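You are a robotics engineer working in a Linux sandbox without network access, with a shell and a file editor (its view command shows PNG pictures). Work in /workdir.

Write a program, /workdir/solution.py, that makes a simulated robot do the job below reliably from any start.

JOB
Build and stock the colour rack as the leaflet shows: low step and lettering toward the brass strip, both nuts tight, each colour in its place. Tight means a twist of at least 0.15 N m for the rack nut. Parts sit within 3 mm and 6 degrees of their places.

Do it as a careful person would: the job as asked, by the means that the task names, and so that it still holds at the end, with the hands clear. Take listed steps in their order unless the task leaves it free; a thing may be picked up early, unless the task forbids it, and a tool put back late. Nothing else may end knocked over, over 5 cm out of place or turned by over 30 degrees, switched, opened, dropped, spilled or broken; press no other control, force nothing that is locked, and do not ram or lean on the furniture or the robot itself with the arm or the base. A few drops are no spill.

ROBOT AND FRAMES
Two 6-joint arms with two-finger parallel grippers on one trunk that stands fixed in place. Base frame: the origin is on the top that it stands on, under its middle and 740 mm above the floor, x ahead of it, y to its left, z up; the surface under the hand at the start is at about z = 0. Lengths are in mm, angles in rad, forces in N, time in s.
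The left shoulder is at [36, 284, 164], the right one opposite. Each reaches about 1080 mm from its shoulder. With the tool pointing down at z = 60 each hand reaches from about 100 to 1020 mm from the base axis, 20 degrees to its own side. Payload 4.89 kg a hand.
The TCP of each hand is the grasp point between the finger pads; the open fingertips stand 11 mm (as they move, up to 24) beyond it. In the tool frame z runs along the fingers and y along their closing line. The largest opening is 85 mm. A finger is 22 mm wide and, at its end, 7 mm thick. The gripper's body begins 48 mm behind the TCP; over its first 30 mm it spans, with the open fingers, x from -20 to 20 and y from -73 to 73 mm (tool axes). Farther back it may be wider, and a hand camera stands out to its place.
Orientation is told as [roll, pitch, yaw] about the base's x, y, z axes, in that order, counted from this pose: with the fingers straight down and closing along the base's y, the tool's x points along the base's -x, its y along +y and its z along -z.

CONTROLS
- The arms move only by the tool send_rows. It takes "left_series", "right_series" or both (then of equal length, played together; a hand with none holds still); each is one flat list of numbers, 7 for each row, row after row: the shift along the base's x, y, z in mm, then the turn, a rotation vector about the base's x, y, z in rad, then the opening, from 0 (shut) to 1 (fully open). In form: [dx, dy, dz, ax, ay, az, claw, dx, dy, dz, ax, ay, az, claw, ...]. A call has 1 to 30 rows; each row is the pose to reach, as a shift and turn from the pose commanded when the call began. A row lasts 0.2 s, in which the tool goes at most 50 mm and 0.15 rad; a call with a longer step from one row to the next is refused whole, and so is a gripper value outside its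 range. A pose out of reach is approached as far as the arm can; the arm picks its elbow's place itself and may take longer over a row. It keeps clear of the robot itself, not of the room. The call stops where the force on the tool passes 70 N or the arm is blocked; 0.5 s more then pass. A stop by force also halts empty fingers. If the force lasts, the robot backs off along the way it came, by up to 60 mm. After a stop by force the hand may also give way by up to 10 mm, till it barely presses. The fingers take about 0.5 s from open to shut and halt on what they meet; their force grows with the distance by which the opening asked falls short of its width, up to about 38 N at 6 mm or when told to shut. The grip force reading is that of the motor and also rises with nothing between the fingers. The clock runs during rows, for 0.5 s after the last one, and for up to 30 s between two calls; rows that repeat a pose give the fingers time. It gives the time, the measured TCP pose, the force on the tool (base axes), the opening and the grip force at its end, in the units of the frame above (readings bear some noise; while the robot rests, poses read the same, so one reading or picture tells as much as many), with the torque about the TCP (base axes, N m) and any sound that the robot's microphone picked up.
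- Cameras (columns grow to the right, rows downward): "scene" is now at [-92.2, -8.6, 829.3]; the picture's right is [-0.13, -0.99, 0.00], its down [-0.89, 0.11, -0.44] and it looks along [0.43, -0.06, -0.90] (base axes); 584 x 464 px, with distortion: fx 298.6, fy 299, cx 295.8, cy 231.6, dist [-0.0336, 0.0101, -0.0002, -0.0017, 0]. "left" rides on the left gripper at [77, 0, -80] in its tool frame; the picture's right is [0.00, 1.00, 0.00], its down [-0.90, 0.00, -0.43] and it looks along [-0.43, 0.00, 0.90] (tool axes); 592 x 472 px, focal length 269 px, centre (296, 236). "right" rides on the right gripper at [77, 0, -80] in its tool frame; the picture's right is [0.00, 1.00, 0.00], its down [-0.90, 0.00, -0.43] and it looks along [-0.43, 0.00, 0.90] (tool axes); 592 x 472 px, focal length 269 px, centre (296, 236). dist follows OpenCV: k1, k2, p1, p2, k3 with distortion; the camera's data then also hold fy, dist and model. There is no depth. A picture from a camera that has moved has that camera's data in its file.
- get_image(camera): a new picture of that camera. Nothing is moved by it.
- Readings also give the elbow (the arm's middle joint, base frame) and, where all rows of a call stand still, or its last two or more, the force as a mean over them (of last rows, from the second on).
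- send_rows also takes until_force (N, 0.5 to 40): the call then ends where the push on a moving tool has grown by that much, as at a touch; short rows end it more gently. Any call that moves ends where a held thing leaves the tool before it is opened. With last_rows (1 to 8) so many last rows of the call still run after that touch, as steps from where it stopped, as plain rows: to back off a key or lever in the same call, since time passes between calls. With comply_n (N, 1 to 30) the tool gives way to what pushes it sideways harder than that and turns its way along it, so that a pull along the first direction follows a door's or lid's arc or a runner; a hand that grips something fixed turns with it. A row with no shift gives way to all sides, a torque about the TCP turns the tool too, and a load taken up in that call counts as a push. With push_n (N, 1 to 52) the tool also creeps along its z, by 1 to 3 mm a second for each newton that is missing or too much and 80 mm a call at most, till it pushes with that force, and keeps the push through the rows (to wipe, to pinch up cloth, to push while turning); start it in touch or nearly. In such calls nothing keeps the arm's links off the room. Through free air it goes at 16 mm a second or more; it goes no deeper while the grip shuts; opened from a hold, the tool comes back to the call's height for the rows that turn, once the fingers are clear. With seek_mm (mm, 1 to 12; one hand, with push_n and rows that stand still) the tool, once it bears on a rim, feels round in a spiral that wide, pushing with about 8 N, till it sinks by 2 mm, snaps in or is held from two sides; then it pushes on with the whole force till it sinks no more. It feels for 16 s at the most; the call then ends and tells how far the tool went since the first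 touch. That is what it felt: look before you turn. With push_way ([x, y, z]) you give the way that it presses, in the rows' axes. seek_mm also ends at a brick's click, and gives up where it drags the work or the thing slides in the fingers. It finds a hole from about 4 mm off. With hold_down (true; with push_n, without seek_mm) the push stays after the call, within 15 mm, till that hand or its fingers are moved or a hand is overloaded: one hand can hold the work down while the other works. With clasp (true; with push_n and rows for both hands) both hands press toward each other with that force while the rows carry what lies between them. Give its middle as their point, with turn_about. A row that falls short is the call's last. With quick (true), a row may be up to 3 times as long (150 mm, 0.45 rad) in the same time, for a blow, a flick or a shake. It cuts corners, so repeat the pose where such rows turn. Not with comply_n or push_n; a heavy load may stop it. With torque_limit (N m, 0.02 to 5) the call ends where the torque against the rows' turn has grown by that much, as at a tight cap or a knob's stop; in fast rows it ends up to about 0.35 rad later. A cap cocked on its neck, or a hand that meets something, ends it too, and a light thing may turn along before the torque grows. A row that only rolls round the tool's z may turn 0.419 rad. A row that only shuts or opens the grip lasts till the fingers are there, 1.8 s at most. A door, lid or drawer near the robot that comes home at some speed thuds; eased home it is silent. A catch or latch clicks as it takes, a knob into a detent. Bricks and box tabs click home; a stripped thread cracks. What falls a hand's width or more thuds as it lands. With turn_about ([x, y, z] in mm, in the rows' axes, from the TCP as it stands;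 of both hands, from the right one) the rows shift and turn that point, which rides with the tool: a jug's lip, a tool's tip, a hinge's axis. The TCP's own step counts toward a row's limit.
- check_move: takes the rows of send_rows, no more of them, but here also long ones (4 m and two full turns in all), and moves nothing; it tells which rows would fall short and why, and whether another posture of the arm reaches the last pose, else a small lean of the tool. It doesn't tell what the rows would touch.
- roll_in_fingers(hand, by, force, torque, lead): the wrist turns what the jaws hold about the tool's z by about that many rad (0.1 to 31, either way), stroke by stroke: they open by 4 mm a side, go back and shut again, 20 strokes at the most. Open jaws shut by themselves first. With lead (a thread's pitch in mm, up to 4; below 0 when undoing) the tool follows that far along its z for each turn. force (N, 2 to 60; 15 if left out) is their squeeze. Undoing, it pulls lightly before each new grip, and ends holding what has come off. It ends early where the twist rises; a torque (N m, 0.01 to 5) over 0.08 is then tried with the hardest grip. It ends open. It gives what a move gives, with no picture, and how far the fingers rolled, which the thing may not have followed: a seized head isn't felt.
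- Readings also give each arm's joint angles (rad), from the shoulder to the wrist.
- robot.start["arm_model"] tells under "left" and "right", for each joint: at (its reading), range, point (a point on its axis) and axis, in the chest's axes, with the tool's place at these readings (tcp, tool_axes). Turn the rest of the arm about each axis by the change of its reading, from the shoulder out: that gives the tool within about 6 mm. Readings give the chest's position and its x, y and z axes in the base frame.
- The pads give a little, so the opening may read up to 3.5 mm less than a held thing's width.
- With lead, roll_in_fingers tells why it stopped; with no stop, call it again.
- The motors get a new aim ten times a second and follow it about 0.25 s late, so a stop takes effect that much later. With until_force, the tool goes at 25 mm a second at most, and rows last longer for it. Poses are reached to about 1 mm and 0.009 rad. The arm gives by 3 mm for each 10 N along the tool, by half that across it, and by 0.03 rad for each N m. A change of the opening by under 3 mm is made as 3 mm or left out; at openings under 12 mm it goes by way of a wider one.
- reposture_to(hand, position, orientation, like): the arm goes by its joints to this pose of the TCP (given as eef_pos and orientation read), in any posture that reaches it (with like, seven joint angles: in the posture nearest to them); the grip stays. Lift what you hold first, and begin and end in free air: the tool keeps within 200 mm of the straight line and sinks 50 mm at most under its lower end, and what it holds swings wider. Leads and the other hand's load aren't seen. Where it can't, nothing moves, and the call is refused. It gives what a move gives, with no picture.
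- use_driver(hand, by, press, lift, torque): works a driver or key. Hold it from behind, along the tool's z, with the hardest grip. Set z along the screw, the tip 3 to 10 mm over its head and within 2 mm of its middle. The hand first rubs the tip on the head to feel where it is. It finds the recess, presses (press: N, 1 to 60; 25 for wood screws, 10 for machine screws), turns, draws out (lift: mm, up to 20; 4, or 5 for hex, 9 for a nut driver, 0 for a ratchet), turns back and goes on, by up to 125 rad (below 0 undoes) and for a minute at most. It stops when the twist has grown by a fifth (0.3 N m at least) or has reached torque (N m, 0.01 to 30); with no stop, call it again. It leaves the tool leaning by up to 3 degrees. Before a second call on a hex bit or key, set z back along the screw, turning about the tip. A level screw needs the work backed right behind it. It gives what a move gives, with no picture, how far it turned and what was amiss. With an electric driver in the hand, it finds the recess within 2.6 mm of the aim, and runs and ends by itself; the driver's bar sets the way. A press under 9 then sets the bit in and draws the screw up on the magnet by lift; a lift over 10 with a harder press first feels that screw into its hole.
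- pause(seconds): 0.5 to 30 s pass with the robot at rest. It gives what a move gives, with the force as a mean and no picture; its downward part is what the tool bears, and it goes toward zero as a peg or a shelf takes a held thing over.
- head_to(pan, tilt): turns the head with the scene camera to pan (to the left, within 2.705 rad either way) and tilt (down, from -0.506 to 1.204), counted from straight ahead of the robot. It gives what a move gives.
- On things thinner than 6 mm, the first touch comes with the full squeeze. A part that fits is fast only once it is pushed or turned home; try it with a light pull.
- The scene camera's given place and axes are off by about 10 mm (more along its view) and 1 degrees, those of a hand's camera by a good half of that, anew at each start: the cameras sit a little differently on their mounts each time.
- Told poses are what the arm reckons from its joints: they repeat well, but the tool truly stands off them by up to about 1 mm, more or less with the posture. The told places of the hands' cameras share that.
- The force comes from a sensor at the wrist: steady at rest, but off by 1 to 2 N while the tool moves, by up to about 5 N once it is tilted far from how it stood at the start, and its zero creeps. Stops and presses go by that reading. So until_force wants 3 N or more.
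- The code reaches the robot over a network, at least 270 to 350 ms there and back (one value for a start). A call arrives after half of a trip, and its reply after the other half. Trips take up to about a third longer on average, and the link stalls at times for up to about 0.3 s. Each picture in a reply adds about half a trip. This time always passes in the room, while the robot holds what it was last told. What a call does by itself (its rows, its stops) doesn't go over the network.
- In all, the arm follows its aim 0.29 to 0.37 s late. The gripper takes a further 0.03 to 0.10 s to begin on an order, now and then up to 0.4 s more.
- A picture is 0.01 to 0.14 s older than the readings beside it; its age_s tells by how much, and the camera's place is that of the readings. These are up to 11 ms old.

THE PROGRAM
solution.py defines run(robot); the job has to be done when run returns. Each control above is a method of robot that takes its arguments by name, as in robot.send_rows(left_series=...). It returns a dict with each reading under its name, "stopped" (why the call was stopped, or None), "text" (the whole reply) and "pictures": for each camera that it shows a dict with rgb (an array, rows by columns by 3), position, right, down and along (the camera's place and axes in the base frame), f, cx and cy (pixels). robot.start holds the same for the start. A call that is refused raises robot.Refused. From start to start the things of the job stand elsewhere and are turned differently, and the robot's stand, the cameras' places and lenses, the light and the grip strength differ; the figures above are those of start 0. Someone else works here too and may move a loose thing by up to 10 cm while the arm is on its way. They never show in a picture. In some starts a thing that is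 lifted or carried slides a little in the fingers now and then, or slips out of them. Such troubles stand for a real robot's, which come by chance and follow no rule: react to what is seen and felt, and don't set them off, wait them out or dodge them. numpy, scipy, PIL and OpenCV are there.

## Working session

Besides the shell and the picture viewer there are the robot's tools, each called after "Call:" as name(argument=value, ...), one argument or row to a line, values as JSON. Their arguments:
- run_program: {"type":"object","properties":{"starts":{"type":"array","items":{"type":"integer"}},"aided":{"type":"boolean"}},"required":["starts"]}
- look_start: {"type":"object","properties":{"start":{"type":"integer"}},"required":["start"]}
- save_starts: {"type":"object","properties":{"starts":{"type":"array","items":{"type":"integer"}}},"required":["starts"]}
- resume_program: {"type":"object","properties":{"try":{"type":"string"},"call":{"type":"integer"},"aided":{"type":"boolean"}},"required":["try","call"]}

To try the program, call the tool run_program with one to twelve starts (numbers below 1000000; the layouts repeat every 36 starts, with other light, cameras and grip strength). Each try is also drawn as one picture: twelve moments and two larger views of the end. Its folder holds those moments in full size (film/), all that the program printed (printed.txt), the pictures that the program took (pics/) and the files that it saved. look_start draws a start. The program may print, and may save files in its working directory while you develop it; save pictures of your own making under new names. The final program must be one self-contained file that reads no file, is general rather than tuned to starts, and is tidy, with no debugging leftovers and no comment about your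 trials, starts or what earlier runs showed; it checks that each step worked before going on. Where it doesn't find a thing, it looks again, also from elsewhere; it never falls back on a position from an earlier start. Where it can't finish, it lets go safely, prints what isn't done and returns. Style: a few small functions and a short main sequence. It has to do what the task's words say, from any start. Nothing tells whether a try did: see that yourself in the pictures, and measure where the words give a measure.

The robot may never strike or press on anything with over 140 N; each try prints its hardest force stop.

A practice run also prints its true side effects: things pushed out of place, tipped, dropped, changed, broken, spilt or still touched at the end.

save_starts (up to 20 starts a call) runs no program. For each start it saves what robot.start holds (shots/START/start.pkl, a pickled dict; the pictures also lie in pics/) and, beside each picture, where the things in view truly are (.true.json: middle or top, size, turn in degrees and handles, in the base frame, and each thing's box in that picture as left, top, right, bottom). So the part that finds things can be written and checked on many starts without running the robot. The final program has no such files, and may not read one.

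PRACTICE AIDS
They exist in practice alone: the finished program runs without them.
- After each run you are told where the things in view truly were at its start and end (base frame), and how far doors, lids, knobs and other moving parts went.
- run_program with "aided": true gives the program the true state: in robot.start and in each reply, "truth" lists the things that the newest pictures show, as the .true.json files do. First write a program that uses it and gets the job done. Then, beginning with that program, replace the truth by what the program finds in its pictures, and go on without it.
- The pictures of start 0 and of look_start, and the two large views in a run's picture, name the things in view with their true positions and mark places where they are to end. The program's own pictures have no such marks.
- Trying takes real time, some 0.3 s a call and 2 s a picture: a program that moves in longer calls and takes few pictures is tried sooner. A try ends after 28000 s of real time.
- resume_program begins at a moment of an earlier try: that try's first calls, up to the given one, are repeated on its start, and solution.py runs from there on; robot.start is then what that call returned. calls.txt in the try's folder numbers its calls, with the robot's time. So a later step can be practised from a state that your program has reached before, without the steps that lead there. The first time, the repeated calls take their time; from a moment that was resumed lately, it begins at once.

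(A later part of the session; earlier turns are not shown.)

```bash
cd /workdir; mkdir -p dev; cat > dev/xlib.py <<'EOF'
import numpy as np, cv2, pickle, json
from scipy.spatial.transform import Rotation as Rot
R0 = np.diag([-1., 1., -1.])
def rpy(r=0,p=0,y=0): return Rot.from_euler('xyz',[r,p,y]).as_matrix()
class X:
    def __init__(s, robot):
        s.r=robot; s.last=robot.start; s.claw={h:min(1,robot.start[h+'_opening']/85) for h in('left','right')}; s.log=[]
    def pos(s,h): return np.array(s.last[h+'_eef_pos'],float)
    def ori(s,h): return rpy(*s.last[h+'_orientation'])
    def rows(s,h,p,R=None,claw=None,step=45,astep=0.14,hold=0):
        if claw is not None: s.claw[h]=claw
        d=np.array(p,float)-s.pos(h)
        rv=np.zeros(3) if R is None else Rot.from_matrix(R@s.ori(h).T).as_rotvec()
        n=int(max(1,np.ceil(np.linalg.norm(d)/step),np.ceil(np.linalg.norm(rv)/astep)))
        out=[]
        for i in list(range(1,n+1))+[n]*hold: out+=list(d*i/n)+list(rv*i/n)+[s.claw[h]]
        return [float(v) for v in out]
    def go(s,h,p,R=None,claw=None,step=45,astep=0.14,hold=0,show=True,**kw):
        rows=s.rows(h,p,R,claw,step,astep,hold)
        s.last=s.r.send_rows(**{h+'_series':rows[:210]},**kw)
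        if len(rows)>210 and not s.last['stopped']: return s.go(h,p,R,claw,step,astep,hold,show,**kw)
        if show: s.show(h,'go %s'%np.round(p,1))
        return s.last
    def show(s,h,tag=''):
        l=s.last
        print(tag,'| t',l['clock'],h,l[h+'_eef_pos'],l[h+'_orientation'],'F',l[h+'_wrist_force'],'M',l[h+'_moment'],'op',l[h+'_opening'],l[h+'_finger_force'],'stop',l['stopped'],list(l.get('pictures',{})))
    def snap(s,h,name):
        r=s.r.get_image(camera=h)
        p=dict(r['pictures'][h]); p['reply']={k:v for k,v in r.items() if k!='pictures'}
        p['last']={k:v for k,v in s.last.items() if k!='pictures'}
        pickle.dump(p,open(name+'.pkl','wb'))
        return p
EOF
cat > dev/e1.py <<'EOF'
def run(robot):
    x=X(robot)
    print([a for a in dir(robot) if not a.startswith('_')])
    r=x.go('right',[480,-420,350],rpy())
    print(r['text']); print(r.keys())
    x.go('left',[450,200,330],rpy())
    x.go('left',[450,50,280],rpy(0,-0.35,0)); p=x.snap('left','leaf_all'); print(p['reply'])
    for i,y in enumerate([170,80,-10,-90]):
        x.go('left',[560,y,230],rpy(0,-0.35,0)); x.snap('left','leaf_top%d'%i)
    for i,y in enumerate([-90,-10,80,170]):
        x.go('left',[510,y,150],rpy(0,-0.2,0)); x.snap('left','leaf_mid%d'%i)
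    for i,y in enumerate([100,-50]):
        x.go('left',[490,y,80],rpy(0,-0.0,0)); x.snap('left','leaf_bot%d'%i)
    x.go('left',[450,0,200],rpy(0,0.44,0)); x.snap('left','plinth')
    x.go('left',[350,0,120],rpy(0,0,0)); x.snap('left','plinth2')
    x.go('left',[350,0,250],rpy(0,0,0))
    x.go('left',[280,205,200],rpy(0,0,0)); x.snap('left','sides1')
    x.go('left',[280,90,150],rpy(0,0,np.pi/2)); x.snap('left','sides2')
    x.go('left',[280,110,150],Rot.from_euler('zyz',[0,-0.6,np.pi/2]).as_matrix()); x.snap('left','sides3')
    x.go('left',[350,110,300],rpy())
    x.go('left',[400,350,300],rpy())
    x.go('right',[400,-285,200],rpy(0,-0.4,0)); x.snap('right','board1')
    x.go('right',[380,-285,90],rpy(0,-0.6,0)); x.snap('right','board2')
    x.go('right',[330,-215,120],rpy(0,0,0)); x.snap('right','shelf1')
    x.go('right',[380,-215,50],rpy(0,0,0)); x.snap('right','shelf2')
    x.go('right',[380,-215,250],rpy(0,0,0))
EOF
cat dev/xlib.py dev/e1.py > solution.py; python3 - <<'EOF'
import numpy as np, pickle
d=pickle.load(open('shots/0/start.pkl','rb'))
def ray(p,u,v):
    r=p['along']+(u-p['cx'])/p['f']*p['right']+(v-p['cy'])/p['f']*p['down']; return p['position'],r/np.linalg.norm(r)
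def tri(rs):
    A=sum(np.eye(3)-np.outer(r,r) for o,r in rs); b=sum((np.eye(3)-np.outer(r,r))@o for o,r in rs); return np.linalg.solve(A,b)
P=d['pictures']
print(tri([ray(P['scene'],303,80),ray(P['right'],481,354)]))
print(tri([ray(P['scene'],306,177),ray(P['right'],380,150)]))
print(tri([ray(P['scene'],172,188),ray(P['left'],381,139)]))
EOF
```

```text
[ 570.0863848  -113.68614997  302.47623414]
[ 486.47040517 -111.06918401   33.78950717]
[478.9176288  301.19237653  53.59862889]
```

```bash
cd /workdir; cat > dev/e1.py <<'EOF'
def run(robot):
    x=X(robot)
    print([a for a in dir(robot) if not a.startswith('_')])
    r=x.go('right',[420,-420,350],rpy())
    print(r['text']); print(r.keys())
    x.go('left',[420,200,330],rpy())
    x.go('left',[380,90,280],rpy(0,-0.7,0)); p=x.snap('left','leaf_all'); print(p['reply'])
    for i,y in enumerate([240,140,40,-60]):
        x.go('left',[505,y,260],rpy(0,-0.83,0)); x.snap('left','leaf_top%d'%i)
    for i,y in enumerate([-60,40,140,240]):
        x.go('left',[478,y,180],rpy(0,-0.7,0)); x.snap('left','leaf_mid%d'%i)
    for i,y in enumerate([190,0]):
        x.go('left',[458,y,100],rpy(0,-0.6,0)); x.snap('left','leaf_bot%d'%i)
    x.go('left',[400,0,200],rpy(0,0.0,0)); x.snap('left','plinth')
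    x.go('left',[370,0,120],rpy(0,0,0)); x.snap('left','plinth2')
    x.go('left',[350,0,250],rpy(0,0,0))
    x.go('left',[300,205,200],rpy(0,0,0)); x.snap('left','sides1')
    x.go('left',[280,130,150],rpy(0,0,np.pi/2)); x.snap('left','sides2')
    x.go('left',[280,110,130],rpy(0,-0.6,np.pi/2)); x.snap('left','sides3')
    x.go('left',[350,110,300],rpy())
    x.go('left',[400,350,300],rpy())
    x.go('right',[400,-285,200],rpy(0,-0.4,0)); x.snap('right','board1')
    x.go('right',[420,-285,110],rpy(0,-0.7,0)); x.snap('right','board2')
    x.go('right',[330,-215,120],rpy(0,0,0)); x.snap('right','shelf1')
    x.go('right',[380,-215,50],rpy(0,0,0)); x.snap('right','shelf2')
    x.go('right',[380,-215,250],rpy(0,0,0))
EOF
cat dev/xlib.py dev/e1.py > solution.py
```

```text
(no output)
```

Call:
run_program(
  starts=[0],
  aided=true,
)

```text
start 0: the program ran to its end; ended at 62 s after 46 calls; force stops 0; side effects: none; picture: runs/004_start0/film.png
truly, at the start (base frame, mm): marble plinth middle [376.0, -5.0, 9.0], turned -90.0 degrees; stepped side middle [272.0, 231.0, 62.0], turned -84.0 degrees; stepped side middle [278.0, 179.0, 62.0], turned -84.0 degrees; rack shelf middle [294.0, -215.0, 6.0], turned -1.0 degrees; rack shelf middle [592.0, -329.0, 6.0], turned -85.0 degrees; rack shelf middle [297.0, -460.0, 6.0], turned 42.0 degrees; back board middle [494.0, -285.0, 69.0], turned -90.0 degrees; gold glitter pot middle [195.0, -8.0, 13.0], turned -155.0 degrees; pink glitter pot middle [270.0, -299.0, 13.0], turned -161.0 degrees; silver glitter pot middle [153.0, 163.0, 13.0], turned 66.0 degrees; teal glitter pot middle [448.0, 182.0, 13.0], turned 117.0 degrees; black powder jar middle [282.0, 441.0, 21.0], turned -134.0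 degrees; beige powder jar middle [189.0, 307.0, 21.0], turned 95.0 degrees; purple powder jar middle [76.0, 57.0, 21.0], turned -98.0 degrees; yellow powder jar middle [258.0, 362.0, 21.0], turned 25.0 degrees; red lacquer bottle middle [451.0, 267.0, 34.0], turned 9.0 degrees
truly, at the end (base frame, mm): marble plinth middle [376.0, -5.0, 9.0], turned -90.0 degrees; stepped side middle [272.0, 231.0, 62.0], turned -84.0 degrees; stepped side middle [278.0, 179.0, 62.0], turned -84.0 degrees; rack shelf middle [294.0, -215.0, 6.0], turned -1.0 degrees; rack shelf middle [592.0, -329.0, 6.0], turned -85.0 degrees; rack shelf middle [297.0, -460.0, 6.0], turned 42.0 degrees; back board middle [494.0, -285.0, 69.0], turned -90.0 degrees; gold glitter pot middle [195.0, -8.0, 13.0], turned -155.0 degrees; pink glitter pot middle [270.0, -299.0, 13.0], turned -161.0 degrees; silver glitter pot middle [153.0, 163.0, 13.0], turned 66.0 degrees; teal glitter pot middle [448.0, 182.0, 13.0], turned 117.0 degrees; black powder jar middle [282.0, 441.0, 21.0], turned -134.0 degrees; beige powder jar middle [189.0, 307.0, 21.0], turned 95.0 degrees; purple powder jar middle [76.0, 57.0, 21.0], turned -98.0 degrees; yellow powder jar middle [258.0, 362.0, 21.0], turned 25.0 degrees; red lacquer bottle middle [451.0, 267.0, 34.0], turned 9.0 degrees
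1.3, -0.2] M [0.12, -0.03, 0.09] op 85.0 0.0 stop None []
go [478 140 180] | t 21.4 left [478.3, 139.7, 180.2] [-0.002, -0.698, 0.0] F [0.6, -0.7, -0.5] M [0.05, 0.03, 0.06] op 85.0 0.1 stop None []
go [478 240 180] | t 23.7 left [478.0, 239.7, 180.0] [0.0, -0.698, -0.002] F [-0.1, -1.0, 0.1] M [0.07, 0.02, 0.05] op 85.0 0.1 stop None []
go [458 190 100] | t 25.8 left [457.8, 190.4, 99.8] [0.002, -0.606, 0.001] F [-0.4, -0.3, -0.4] M [0.01, -0.04, 0.02] op 85.0 0.2 stop None []
go [458   0 100] | t 28.5 left [458.0, -0.0, 100.1] [0.005, -0.596, 0.002] F [-0.7, -0.6, -0.3] M [0.04, -0.12, 0.0] op 85.0 0.0 stop None []
go [400   0 200] | t 31.1 left [399.9, 0.4, 199.7] [-0.009, -0.002, 0.004] F [0.1, 0.3, -0.6] M [-0.05, 0.01, -0.03] op 85.0 0.0 stop None []
go [370   0 120] | t 33.0 left [370.4, -0.1, 120.5] [0.003, 0.004, -0.006] F [0.5, 0.2, 0.9] M [-0.05, 0.05, -0.01] op 85.0 0.0 stop None []
go [350   0 250] | t 35.2 left [350.2, -0.4, 249.9] [0.0, 0.0, 0.003] F [-0.2, 0.4, -0.9] M [-0.06, -0.02, -0.02] op 85.0 0.0 stop None []
go [300 205 200] | t 37.3 left [300.1, 204.6, 200.0] [-0.004, 0.0, 0.004] F [0.5, -0.3, -1.0] M [0.05, 0.05, -0.03] op 85.0 0.1 stop None []
go [280 130 150] | t 41.3 left [279.9, 130.3, 149.7] [0.004, -0.007, 1.564] F [-0.4, 0.2, -0.4] M [-0.03, -0.1, -0.01] op 85.0 0.0 stop None []
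go [280 110 130] | t 43.9 left [279.7, 110.4, 130.6] [-0.006, -0.595, 1.572] F [-1.0, -1.1, 0.0] M [0.12, -0.12, -0.08] op 85.0 0.1 stop None []
go [350 110 300] | t 47.9 left [349.9, 109.8, 299.8] [0.005, -0.002, 0.0] F [-0.7, 0.1, -0.9] M [-0.02, -0.07, 0.0] op 85.0 0.0 stop None []
go [400 350 300] | t 50.3 left [399.9, 350.2, 299.8] [0.002, -0.002, 0.0] F [0.3, 0.0, 0.0] M [0.0, 0.02, -0.02] op 85.0 0.0 stop None []
go [ 400 -285  200] | t 52.4 right [399.9, -285.7, 200.3] [-0.002, -0.398, 0.002] F [0.1, 0.0, -0.6] M [0.02, -0.03, 0.01] op 85.0 0.0 stop None []
go [ 420 -285  110] | t 54.5 right [419.1, -284.8, 117.5] [0.004, -0.673, -0.002] F [-0.4, 0.9, -1.1] M [-0.07, -0.13, -0.06] op 85.0 0.0 stop None []
go [ 330 -215  120] | t 57.0 right [329.3, -214.7, 120.3] [-0.004, -0.003, -0.002] F [-0.2, 0.1, 0.5] M [0.0, -0.03, 0.01] op 85.0 0.0 stop None []
go [ 380 -215   50] | t 59.0 right [380.5, -215.4, 49.7] [0.002, 0.002, 0.005] F [-0.5, 0.2, 0.0] M [-0.02, -0.07, 0.02] op 85.0 0.1 stop None []
go [ 380 -215  250] | t 61.6 right [379.4, -214.9, 249.7] [0.002, -0.003, -0.002] F [-0.4, 0.2, -0.4] M [-0.02, -0.04, -0.02] op 85.0 0.0 stop None []
```

```bash
cd /workdir; ls runs/004_start0 runs/004_start0/*/ | head -100; head -c 5000 runs/004_start0/printed.txt; head -20 runs/004_start0/calls.txt
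cat > dev/mont.py <<'EOF'
import sys,pickle,cv2,numpy as np,glob,os
def load(f):
    if f.endswith('.pkl'): return pickle.load(open(f,'rb'))['rgb'][:,:,::-1].copy()
    return cv2.imread(f)
def mont(fs,out,scale=1.5,cols=2,rot=False,crop=None):
    ims=[]
    for f in fs:
        im=load(f) if isinstance(f,str) else f
        if crop: im=im[crop[1]:crop[3],crop[0]:crop[2]]
        if rot: im=im[::-1,::-1]
        im=cv2.resize(im,None,fx=scale,fy=scale,interpolation=cv2.INTER_CUBIC)
        if isinstance(f,str): cv2.putText(im,os.path.basename(f),(5,18),0,0.55,(0,255,255),2)
        ims.append(im)
    H=max(i.shape[0] for i in ims);W=max(i.shape[1] for i in ims)
    ims=[cv2.copyMakeBorder(i,0,H-i.shape[0],0,W-i.shape[1],0) for i in ims]
    while len(ims)%cols: ims.append(np.zeros_like(ims[0]))
    cv2.imwrite(out,np.vstack([np.hstack(ims[i:i+cols]) for i in range(0,len(ims),cols)]))
if __name__=='__main__':
    import argparse
    a=argparse.ArgumentParser(); a.add_argument('fs',nargs='+'); a.add_argument('-o',default='/workdir/tmp/m.png'); a.add_argument('-s',type=float,default=1.5); a.add_argument('-c',type=int,default=2); a.add_argument('-r',action='store_true'); a.add_argument('--crop',type=int,nargs=4)
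    a=a.parse_args(); mont(a.fs,a.o,a.s,a.c,a.r,a.crop)
EOF
R=runs/004_start0; D=$(dirname $(find $R -name leaf_all.pkl)); echo $D
python3 dev/mont.py $D/leaf_all.pkl -s 2.5 -c 1 -r -o tmp/a.png
python3 dev/mont.py $D/leaf_top1.pkl $D/leaf_top3.pkl $D/leaf_mid3.pkl $D/leaf_mid0.pkl  -s 1.6 -r -o tmp/b.png
```

```text
runs/004_start0:
board1.pkl
board2.pkl
calls.txt
film
film.png
leaf_all.pkl
leaf_bot0.pkl
leaf_bot1.pkl
leaf_mid0.pkl
leaf_mid1.pkl
leaf_mid2.pkl
leaf_mid3.pkl
leaf_top0.pkl
leaf_top1.pkl
leaf_top2.pkl
leaf_top3.pkl
pics
plinth.pkl
plinth2.pkl
printed.txt
shelf1.pkl
shelf2.pkl
sides1.pkl
sides2.pkl
sides3.pkl
solution.py

runs/004_start0/film/:
00_0s.png
01_6s.png
02_11s.png
03_17s.png
04_24s.png
05_29s.png
06_35s.png
07_41s.png
08_48s.png
09_54s.png
10_62s.png
11_62s.png

runs/004_start0/pics/:
000_left.json
000_left.png
000_right.json
000_right.png
000_scene.json
000_scene.png
005_left.json
005_left.png
007_left.json
007_left.png
009_left.json
009_left.png
012_left.json
012_left.png
014_left.json
014_left.png
017_left.json
017_left.png
019_left.json
019_left.png
021_left.json
021_left.png
024_left.json
024_left.png
026_left.json
026_left.png
028_left.json
028_left.png
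031_left.json
031_left.png
033_left.json
033_left.png
037_left.json
037_left.png
040_left.json
040_left.png
042_left.json
042_left.png
047_right.json
047_right.png
050_right.json
050_right.png
052_right.json
052_right.png
054_right.json
054_right.png
['Refused', 'start']
go [ 420 -420  350] | t 2.1 right [419.2, -419.8, 350.1] [0.003, -0.002, 0.0] F [-0.1, 0.3, -0.2] M [-0.03, 0.01, 0.0] op 85.0 0.1 stop None []
clock: 2.1
left_eef_pos: [524.3, 201.4, 293.8]
left_orientation: [0.0, -0.002, 0.002]
left_wrist_force: [0.0, -0.2, -0.1]
left_moment: [0.03, 0.0, 0.0]
left_opening: 85.0
left_finger_force: 0.0
left_joint angles: [0.176, 0.016, 0.0, 1.691, 1.709, 1.571, 0.178]
left_elbow: [64.9, 412.1, 589.0]
right_eef_pos: [419.2, -419.8, 350.1]
right_orientation: [0.003, -0.002, 0.0]
right_wrist_force: [-0.1, 0.3, -0.2]
right_moment: [-0.03, 0.01, 0.0]
right_opening: 85.0
right_finger_force: 0.1
right_joint angles: [-0.384, -0.38, 0.0, 1.866, 1.485, 1.567, -0.386]
right_elbow: [-83.0, -354.1, 559.0]
right joints allow a turn about the tool's z of: [3.316, -2.618]
chest position: [-0.1, 0.3, 164.1]
chest axes: [[1.0, -0.0001, 0.0], [0.0001, 1.0, 0.0], [0.0, 0.0, 1.0]]
head pan, tilt: [-0.127, 1.119]
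dict_keys(['stopped', 'text', 'clock', 'left_eef_pos', 'left_orientation', 'left_wrist_force', 'left_moment', 'left_opening', 'left_finger_force', 'left_joint angles', 'left_elbow', 'right_eef_pos', 'right_orientation', 'right_wrist_force', 'right_moment', 'right_opening', 'right_finger_force', 'right_joint angles', 'right_elbow', "right joints allow a turn about the tool's z of", 'chest position', 'chest axes', 'head pan, tilt', 'truth', 'pictures'])
go [420 200 330] | t 3.8 left [419.4, 200.3, 329.9] [0.0, -0.005, 0.002] F [0.4, 0.1, -0.2] M [-0.03, 0.04, -0.03] op 85.0 0.1 stop None []
go [380  90 280] | t 5.9 left [380.7, 90.0, 280.5] [-0.002, -0.691, 0.0] F [-0.5, 0.2, 0.2] M [-0.04, -0.01, -0.03] op 85.0 0.1 stop None []
{'stopped': None, 'text': 'taken', 'taken': '', 'truth': [{'name': 'marble plinth', 'centre': [376.0, -5.0, 9.0], 'size': [270.0, 180.0, 18.0], 'yaw': -90.0, 'tilt': 0, 'foot_top_z': [0.0, 18.0]}, {'name': 'stepped side', 'centre': [272.0, 231.0, 62.0], 'size': [6.0, 160.0, 111.0], 'yaw': -84.0, 'tilt': 0, 'foot_top_z': [6.0, 117.0]}, {'name': 'stepped side', 'centre': [278.0, 179.0, 62.0], 'size': [6.0, 160.0, 111.0], 'yaw': -84.0, 'tilt': 0, 'foot_top_z': [6.0, 117.0]}, {'name': 'rack shelf', 'centre': [294.0, -215.0, 6.0], 'size': [252.0, 44.0, 11.0], 'yaw': -1.0, 'tilt': 0, 'foot_top_z': [0.0, 11.0]}, {'name': 'rack shelf', 'centre': [592.0, -329.0, 6.0], 'size': [252.0, 44.0, 11.0], 'yaw': -85.0, 'tilt': 0, 'foot_top_z': [0.0, 11.0]}, {'name': 'rack shelf', 'centre': [297.0, -460.0, 6.0], 'size': [252.0, 44.0, 11.0], 'yaw': 42.0, 'tilt': 0, 'foot_top_z': [0.0, 11.0]}, {'name': 'back board', 'centre': [494.0, -285.0, 69.0], 'size': [252.0, 4.0, 128.0], 'yaw': -90.0, 'tilt': 2, 'foot_top_z': [5.0, 133.0]}, {'name': 'gold glitter pot', 'centre':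 [195.0, -8.0, 13.0], 'size': [30.0, 30.0, 26.0], 'yaw': -155.0, 'tilt': 0, 'foot_top_z': [0.0, 26.0]}, {'name': 'pink glitter pot', 'centre': [270.0, -299.0, 13.0], 'size': [30.0, 30.0, 26.0], 'yaw': -161.0, 'tilt': 0, 'foot_top_z': [0.0, 26.0]}, {'name': 'silver glitter pot', 'centre': [153.0, 163.0, 13.0], 'size': [30.0, 30.0, 26.0], 'yaw': 66.0, 'tilt': 0, 'foot_top_z': [0.0, 26.0]}, {'name': 'teal glitter pot', 'centre': [448.0, 182.0, 13.0], 'size': [30.0, 30.0, 26.0], 'yaw': 117.0, 'tilt': 0, 'foot_top_z': [0.0, 26.0]}, {'name': 'black powder jar', 'centre': [282.0, 441.0, 21.0], 'size': [30.0, 30.0, 42.0], 'yaw': -134.0, 'tilt': 0, 'foot_top_z': [0.0, 42.0]}, {'name': 'beige powder jar', 'centre': [189.0, 307.0, 21.0], 'size': [30.0, 30.0, 42.0], 'yaw': 95.0, 'tilt': 0, 'foot_top_z': [0.0, 42.0]}, {'name': 'purple powder jar', 'centre': [76.0, 57.0, 21.0], 'size': [30.0, 30.0, 42.0], 'yaw': -98.0, 'tilt': 0, 'foot_top_z': [0.0, 42.0]}, {'name': 'yellow powder jar', 'centre': [258.0, 362.0, 21.0], 'size': [30.0, 30.0, 42.0], 'yaw': 25.0, 'tilt': 0, 'foot_top_z': [0.0, 42.0]}, {'name': 'red lacquer bottle', 'centre': [451.0, 267.0, 34.0], 'size': [30.0, 30.0, 68.0], 'yaw': 9.0, 'tilt': 0, 'foot_top_z': [0.0, 68.0]}]}
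go [505 240 260] | t 8.5 left [504.2, 239.2, 259.6] [0.001, -0.836, -0.001] F [-1.0, -0.2, -0.4] M [0.0, -0.13, -0.02] op 85.0 0.1 stop None []
go [505 140 260] | t 10.7 left [505.5, 141.2, 260.2] [0.007, -0.827, 0.0] F [-0.8, -0.5, -0.4] M [0.01, -0.12, 0.03] op 85.0 0.1 stop None []
go [505  40 260] | t 12.8 left [505.1, 39.0, 260.2] [0.0, -0.831, 0.0] F [-0.7, 0.0, -0.1] M [-0.03, -0.07, -0.05] op 85.0 0.1 stop None []
go [505 -60 260] | t 15.0 left [505.0, -59.7, 259.4] [-0.002, -0.831, 0.002] F [-0.4, -0.4, -0.9] M [-0.04, -0.1, 0.0] op 85.0 0.0 stop None []
go [478 -60 180] | t 17.0 left [477.9, -59.3, 180.6] [-0.002, -0.703, -0.007] F [0.0, -1.1, -0.5] M [0.08, -0.01, 0.09] op 85.0 0.1 stop None []
go [478  40 180] | t 19.2 left [477.6, 39.4, 179.6] [0.0, -0.698, 0.002] F [-0.3, -1.3, -0.2] M [0.12, -0.03, 0.09] op 85.0 0.0 stop None []
go [478 140 180] | t 21.4 left [478.3, 139.7, 180.2] [-0.002, -0.698, 0.0] F [0.6, -0.7, -0.5] M [0.05, 0.03, 0.06] op 85.0 0.1 stop None []
1 2.1 s send_rows
2 3.8 s send_rows
3 5.9 s send_rows
4 6.3 s get_image
5 8.5 s send_rows
6 8.9 s get_image
7 10.7 s send_rows
8 11.1 s get_image
9 12.8 s send_rows
10 13.2 s get_image
11 15.0 s send_rows
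12 15.3 s get_image
13 17.0 s send_rows
14 17.4 s get_image
15 19.2 s send_rows
16 19.6 s get_image
17 21.4 s send_rows
18 21.8 s get_image
19 23.7 s send_rows
20 24.0 s get_image
runs/004_start0
```

View /workdir/tmp/a.png

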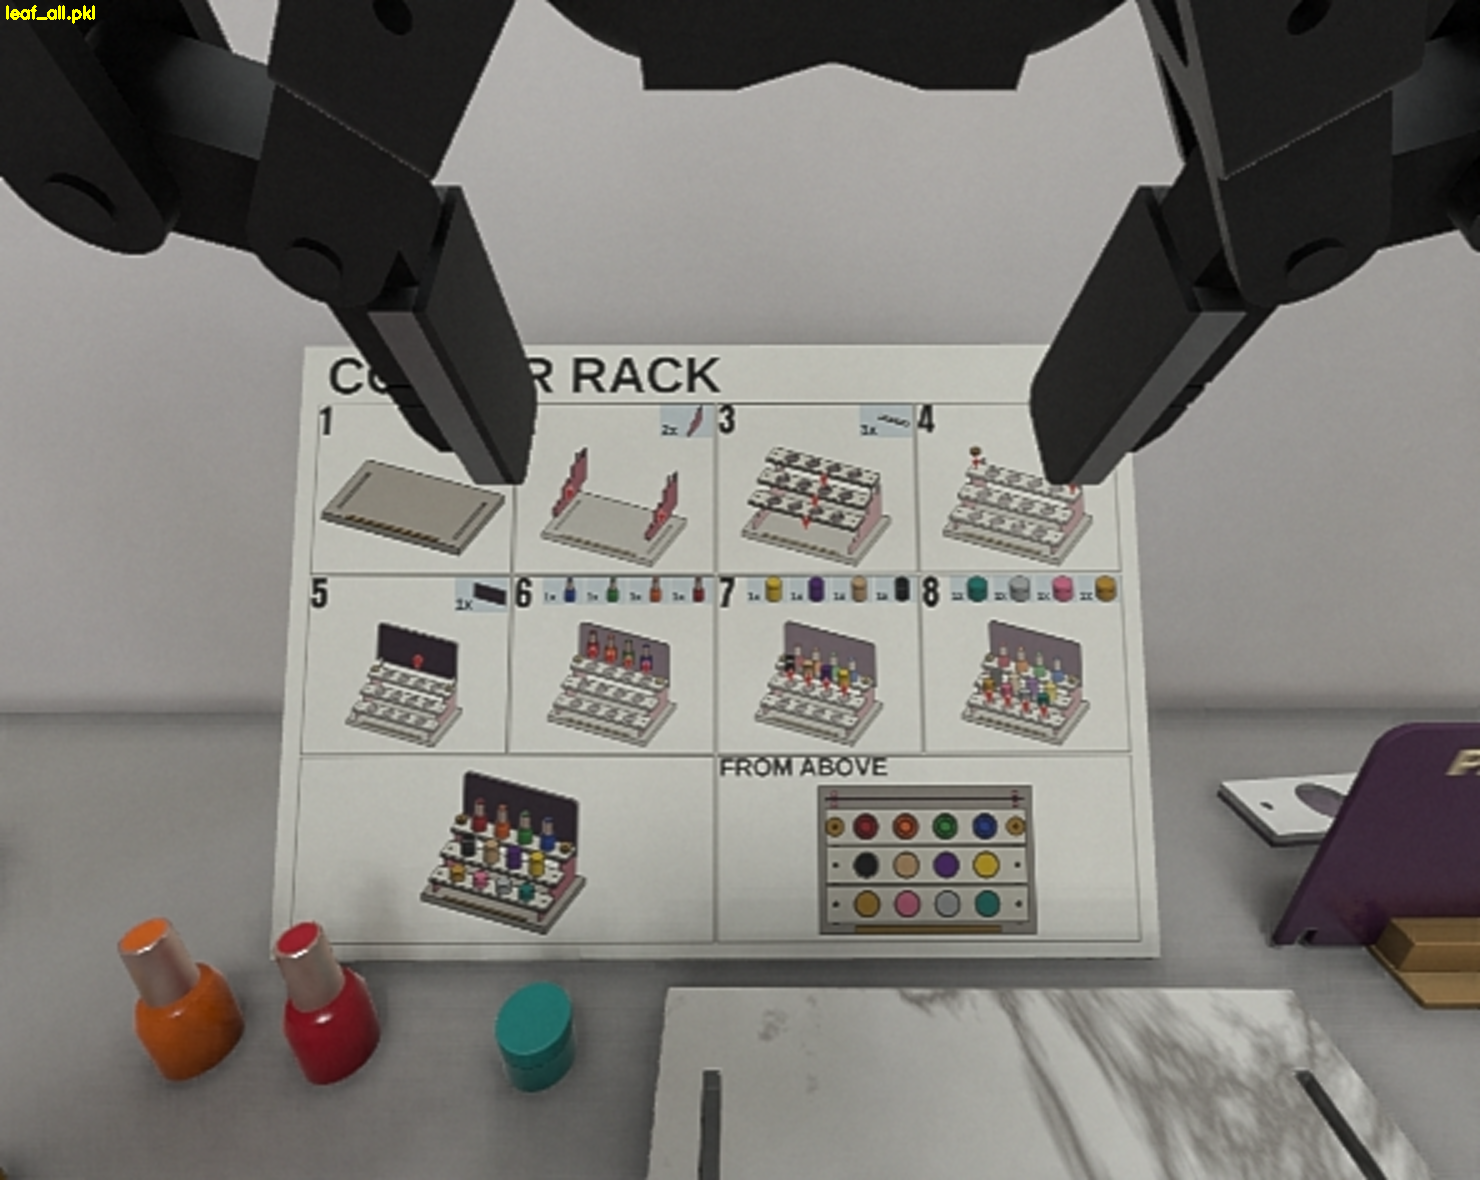

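View /workdir/tmp/b.png

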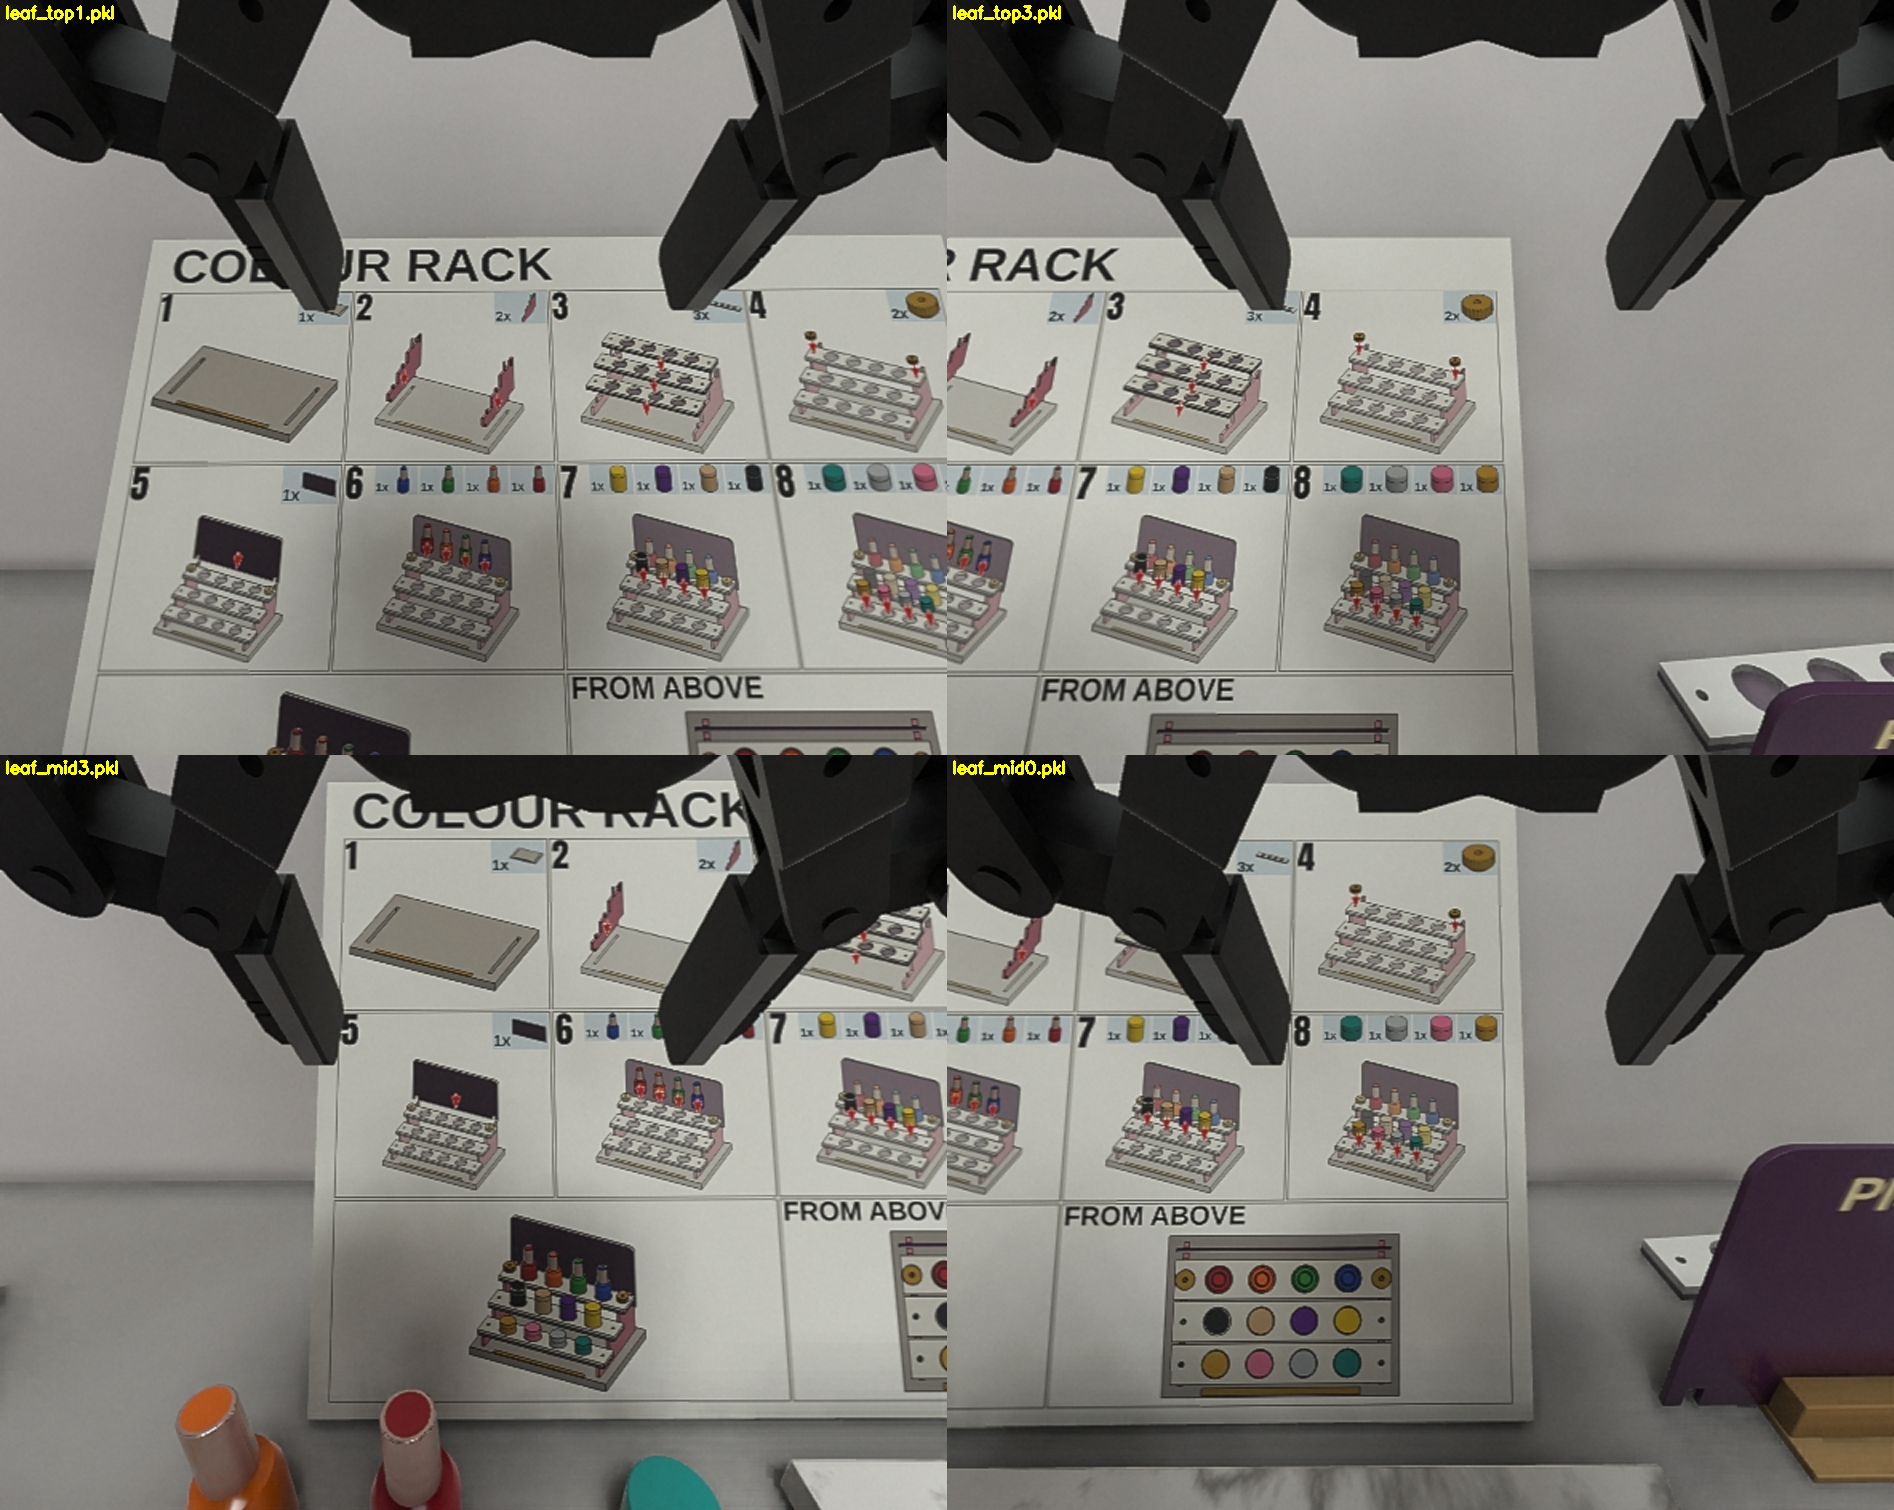

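```bash
cd /workdir; D=runs/004_start0
python3 dev/mont.py $D/plinth.pkl $D/plinth2.pkl $D/sides1.pkl $D/sides2.pkl -s 1.6 -r -o tmp/a.png
python3 dev/mont.py $D/sides3.pkl $D/board1.pkl $D/board2.pkl $D/shelf2.pkl  -s 1.6 -r -o tmp/b.png
```

```text
(no output)
```

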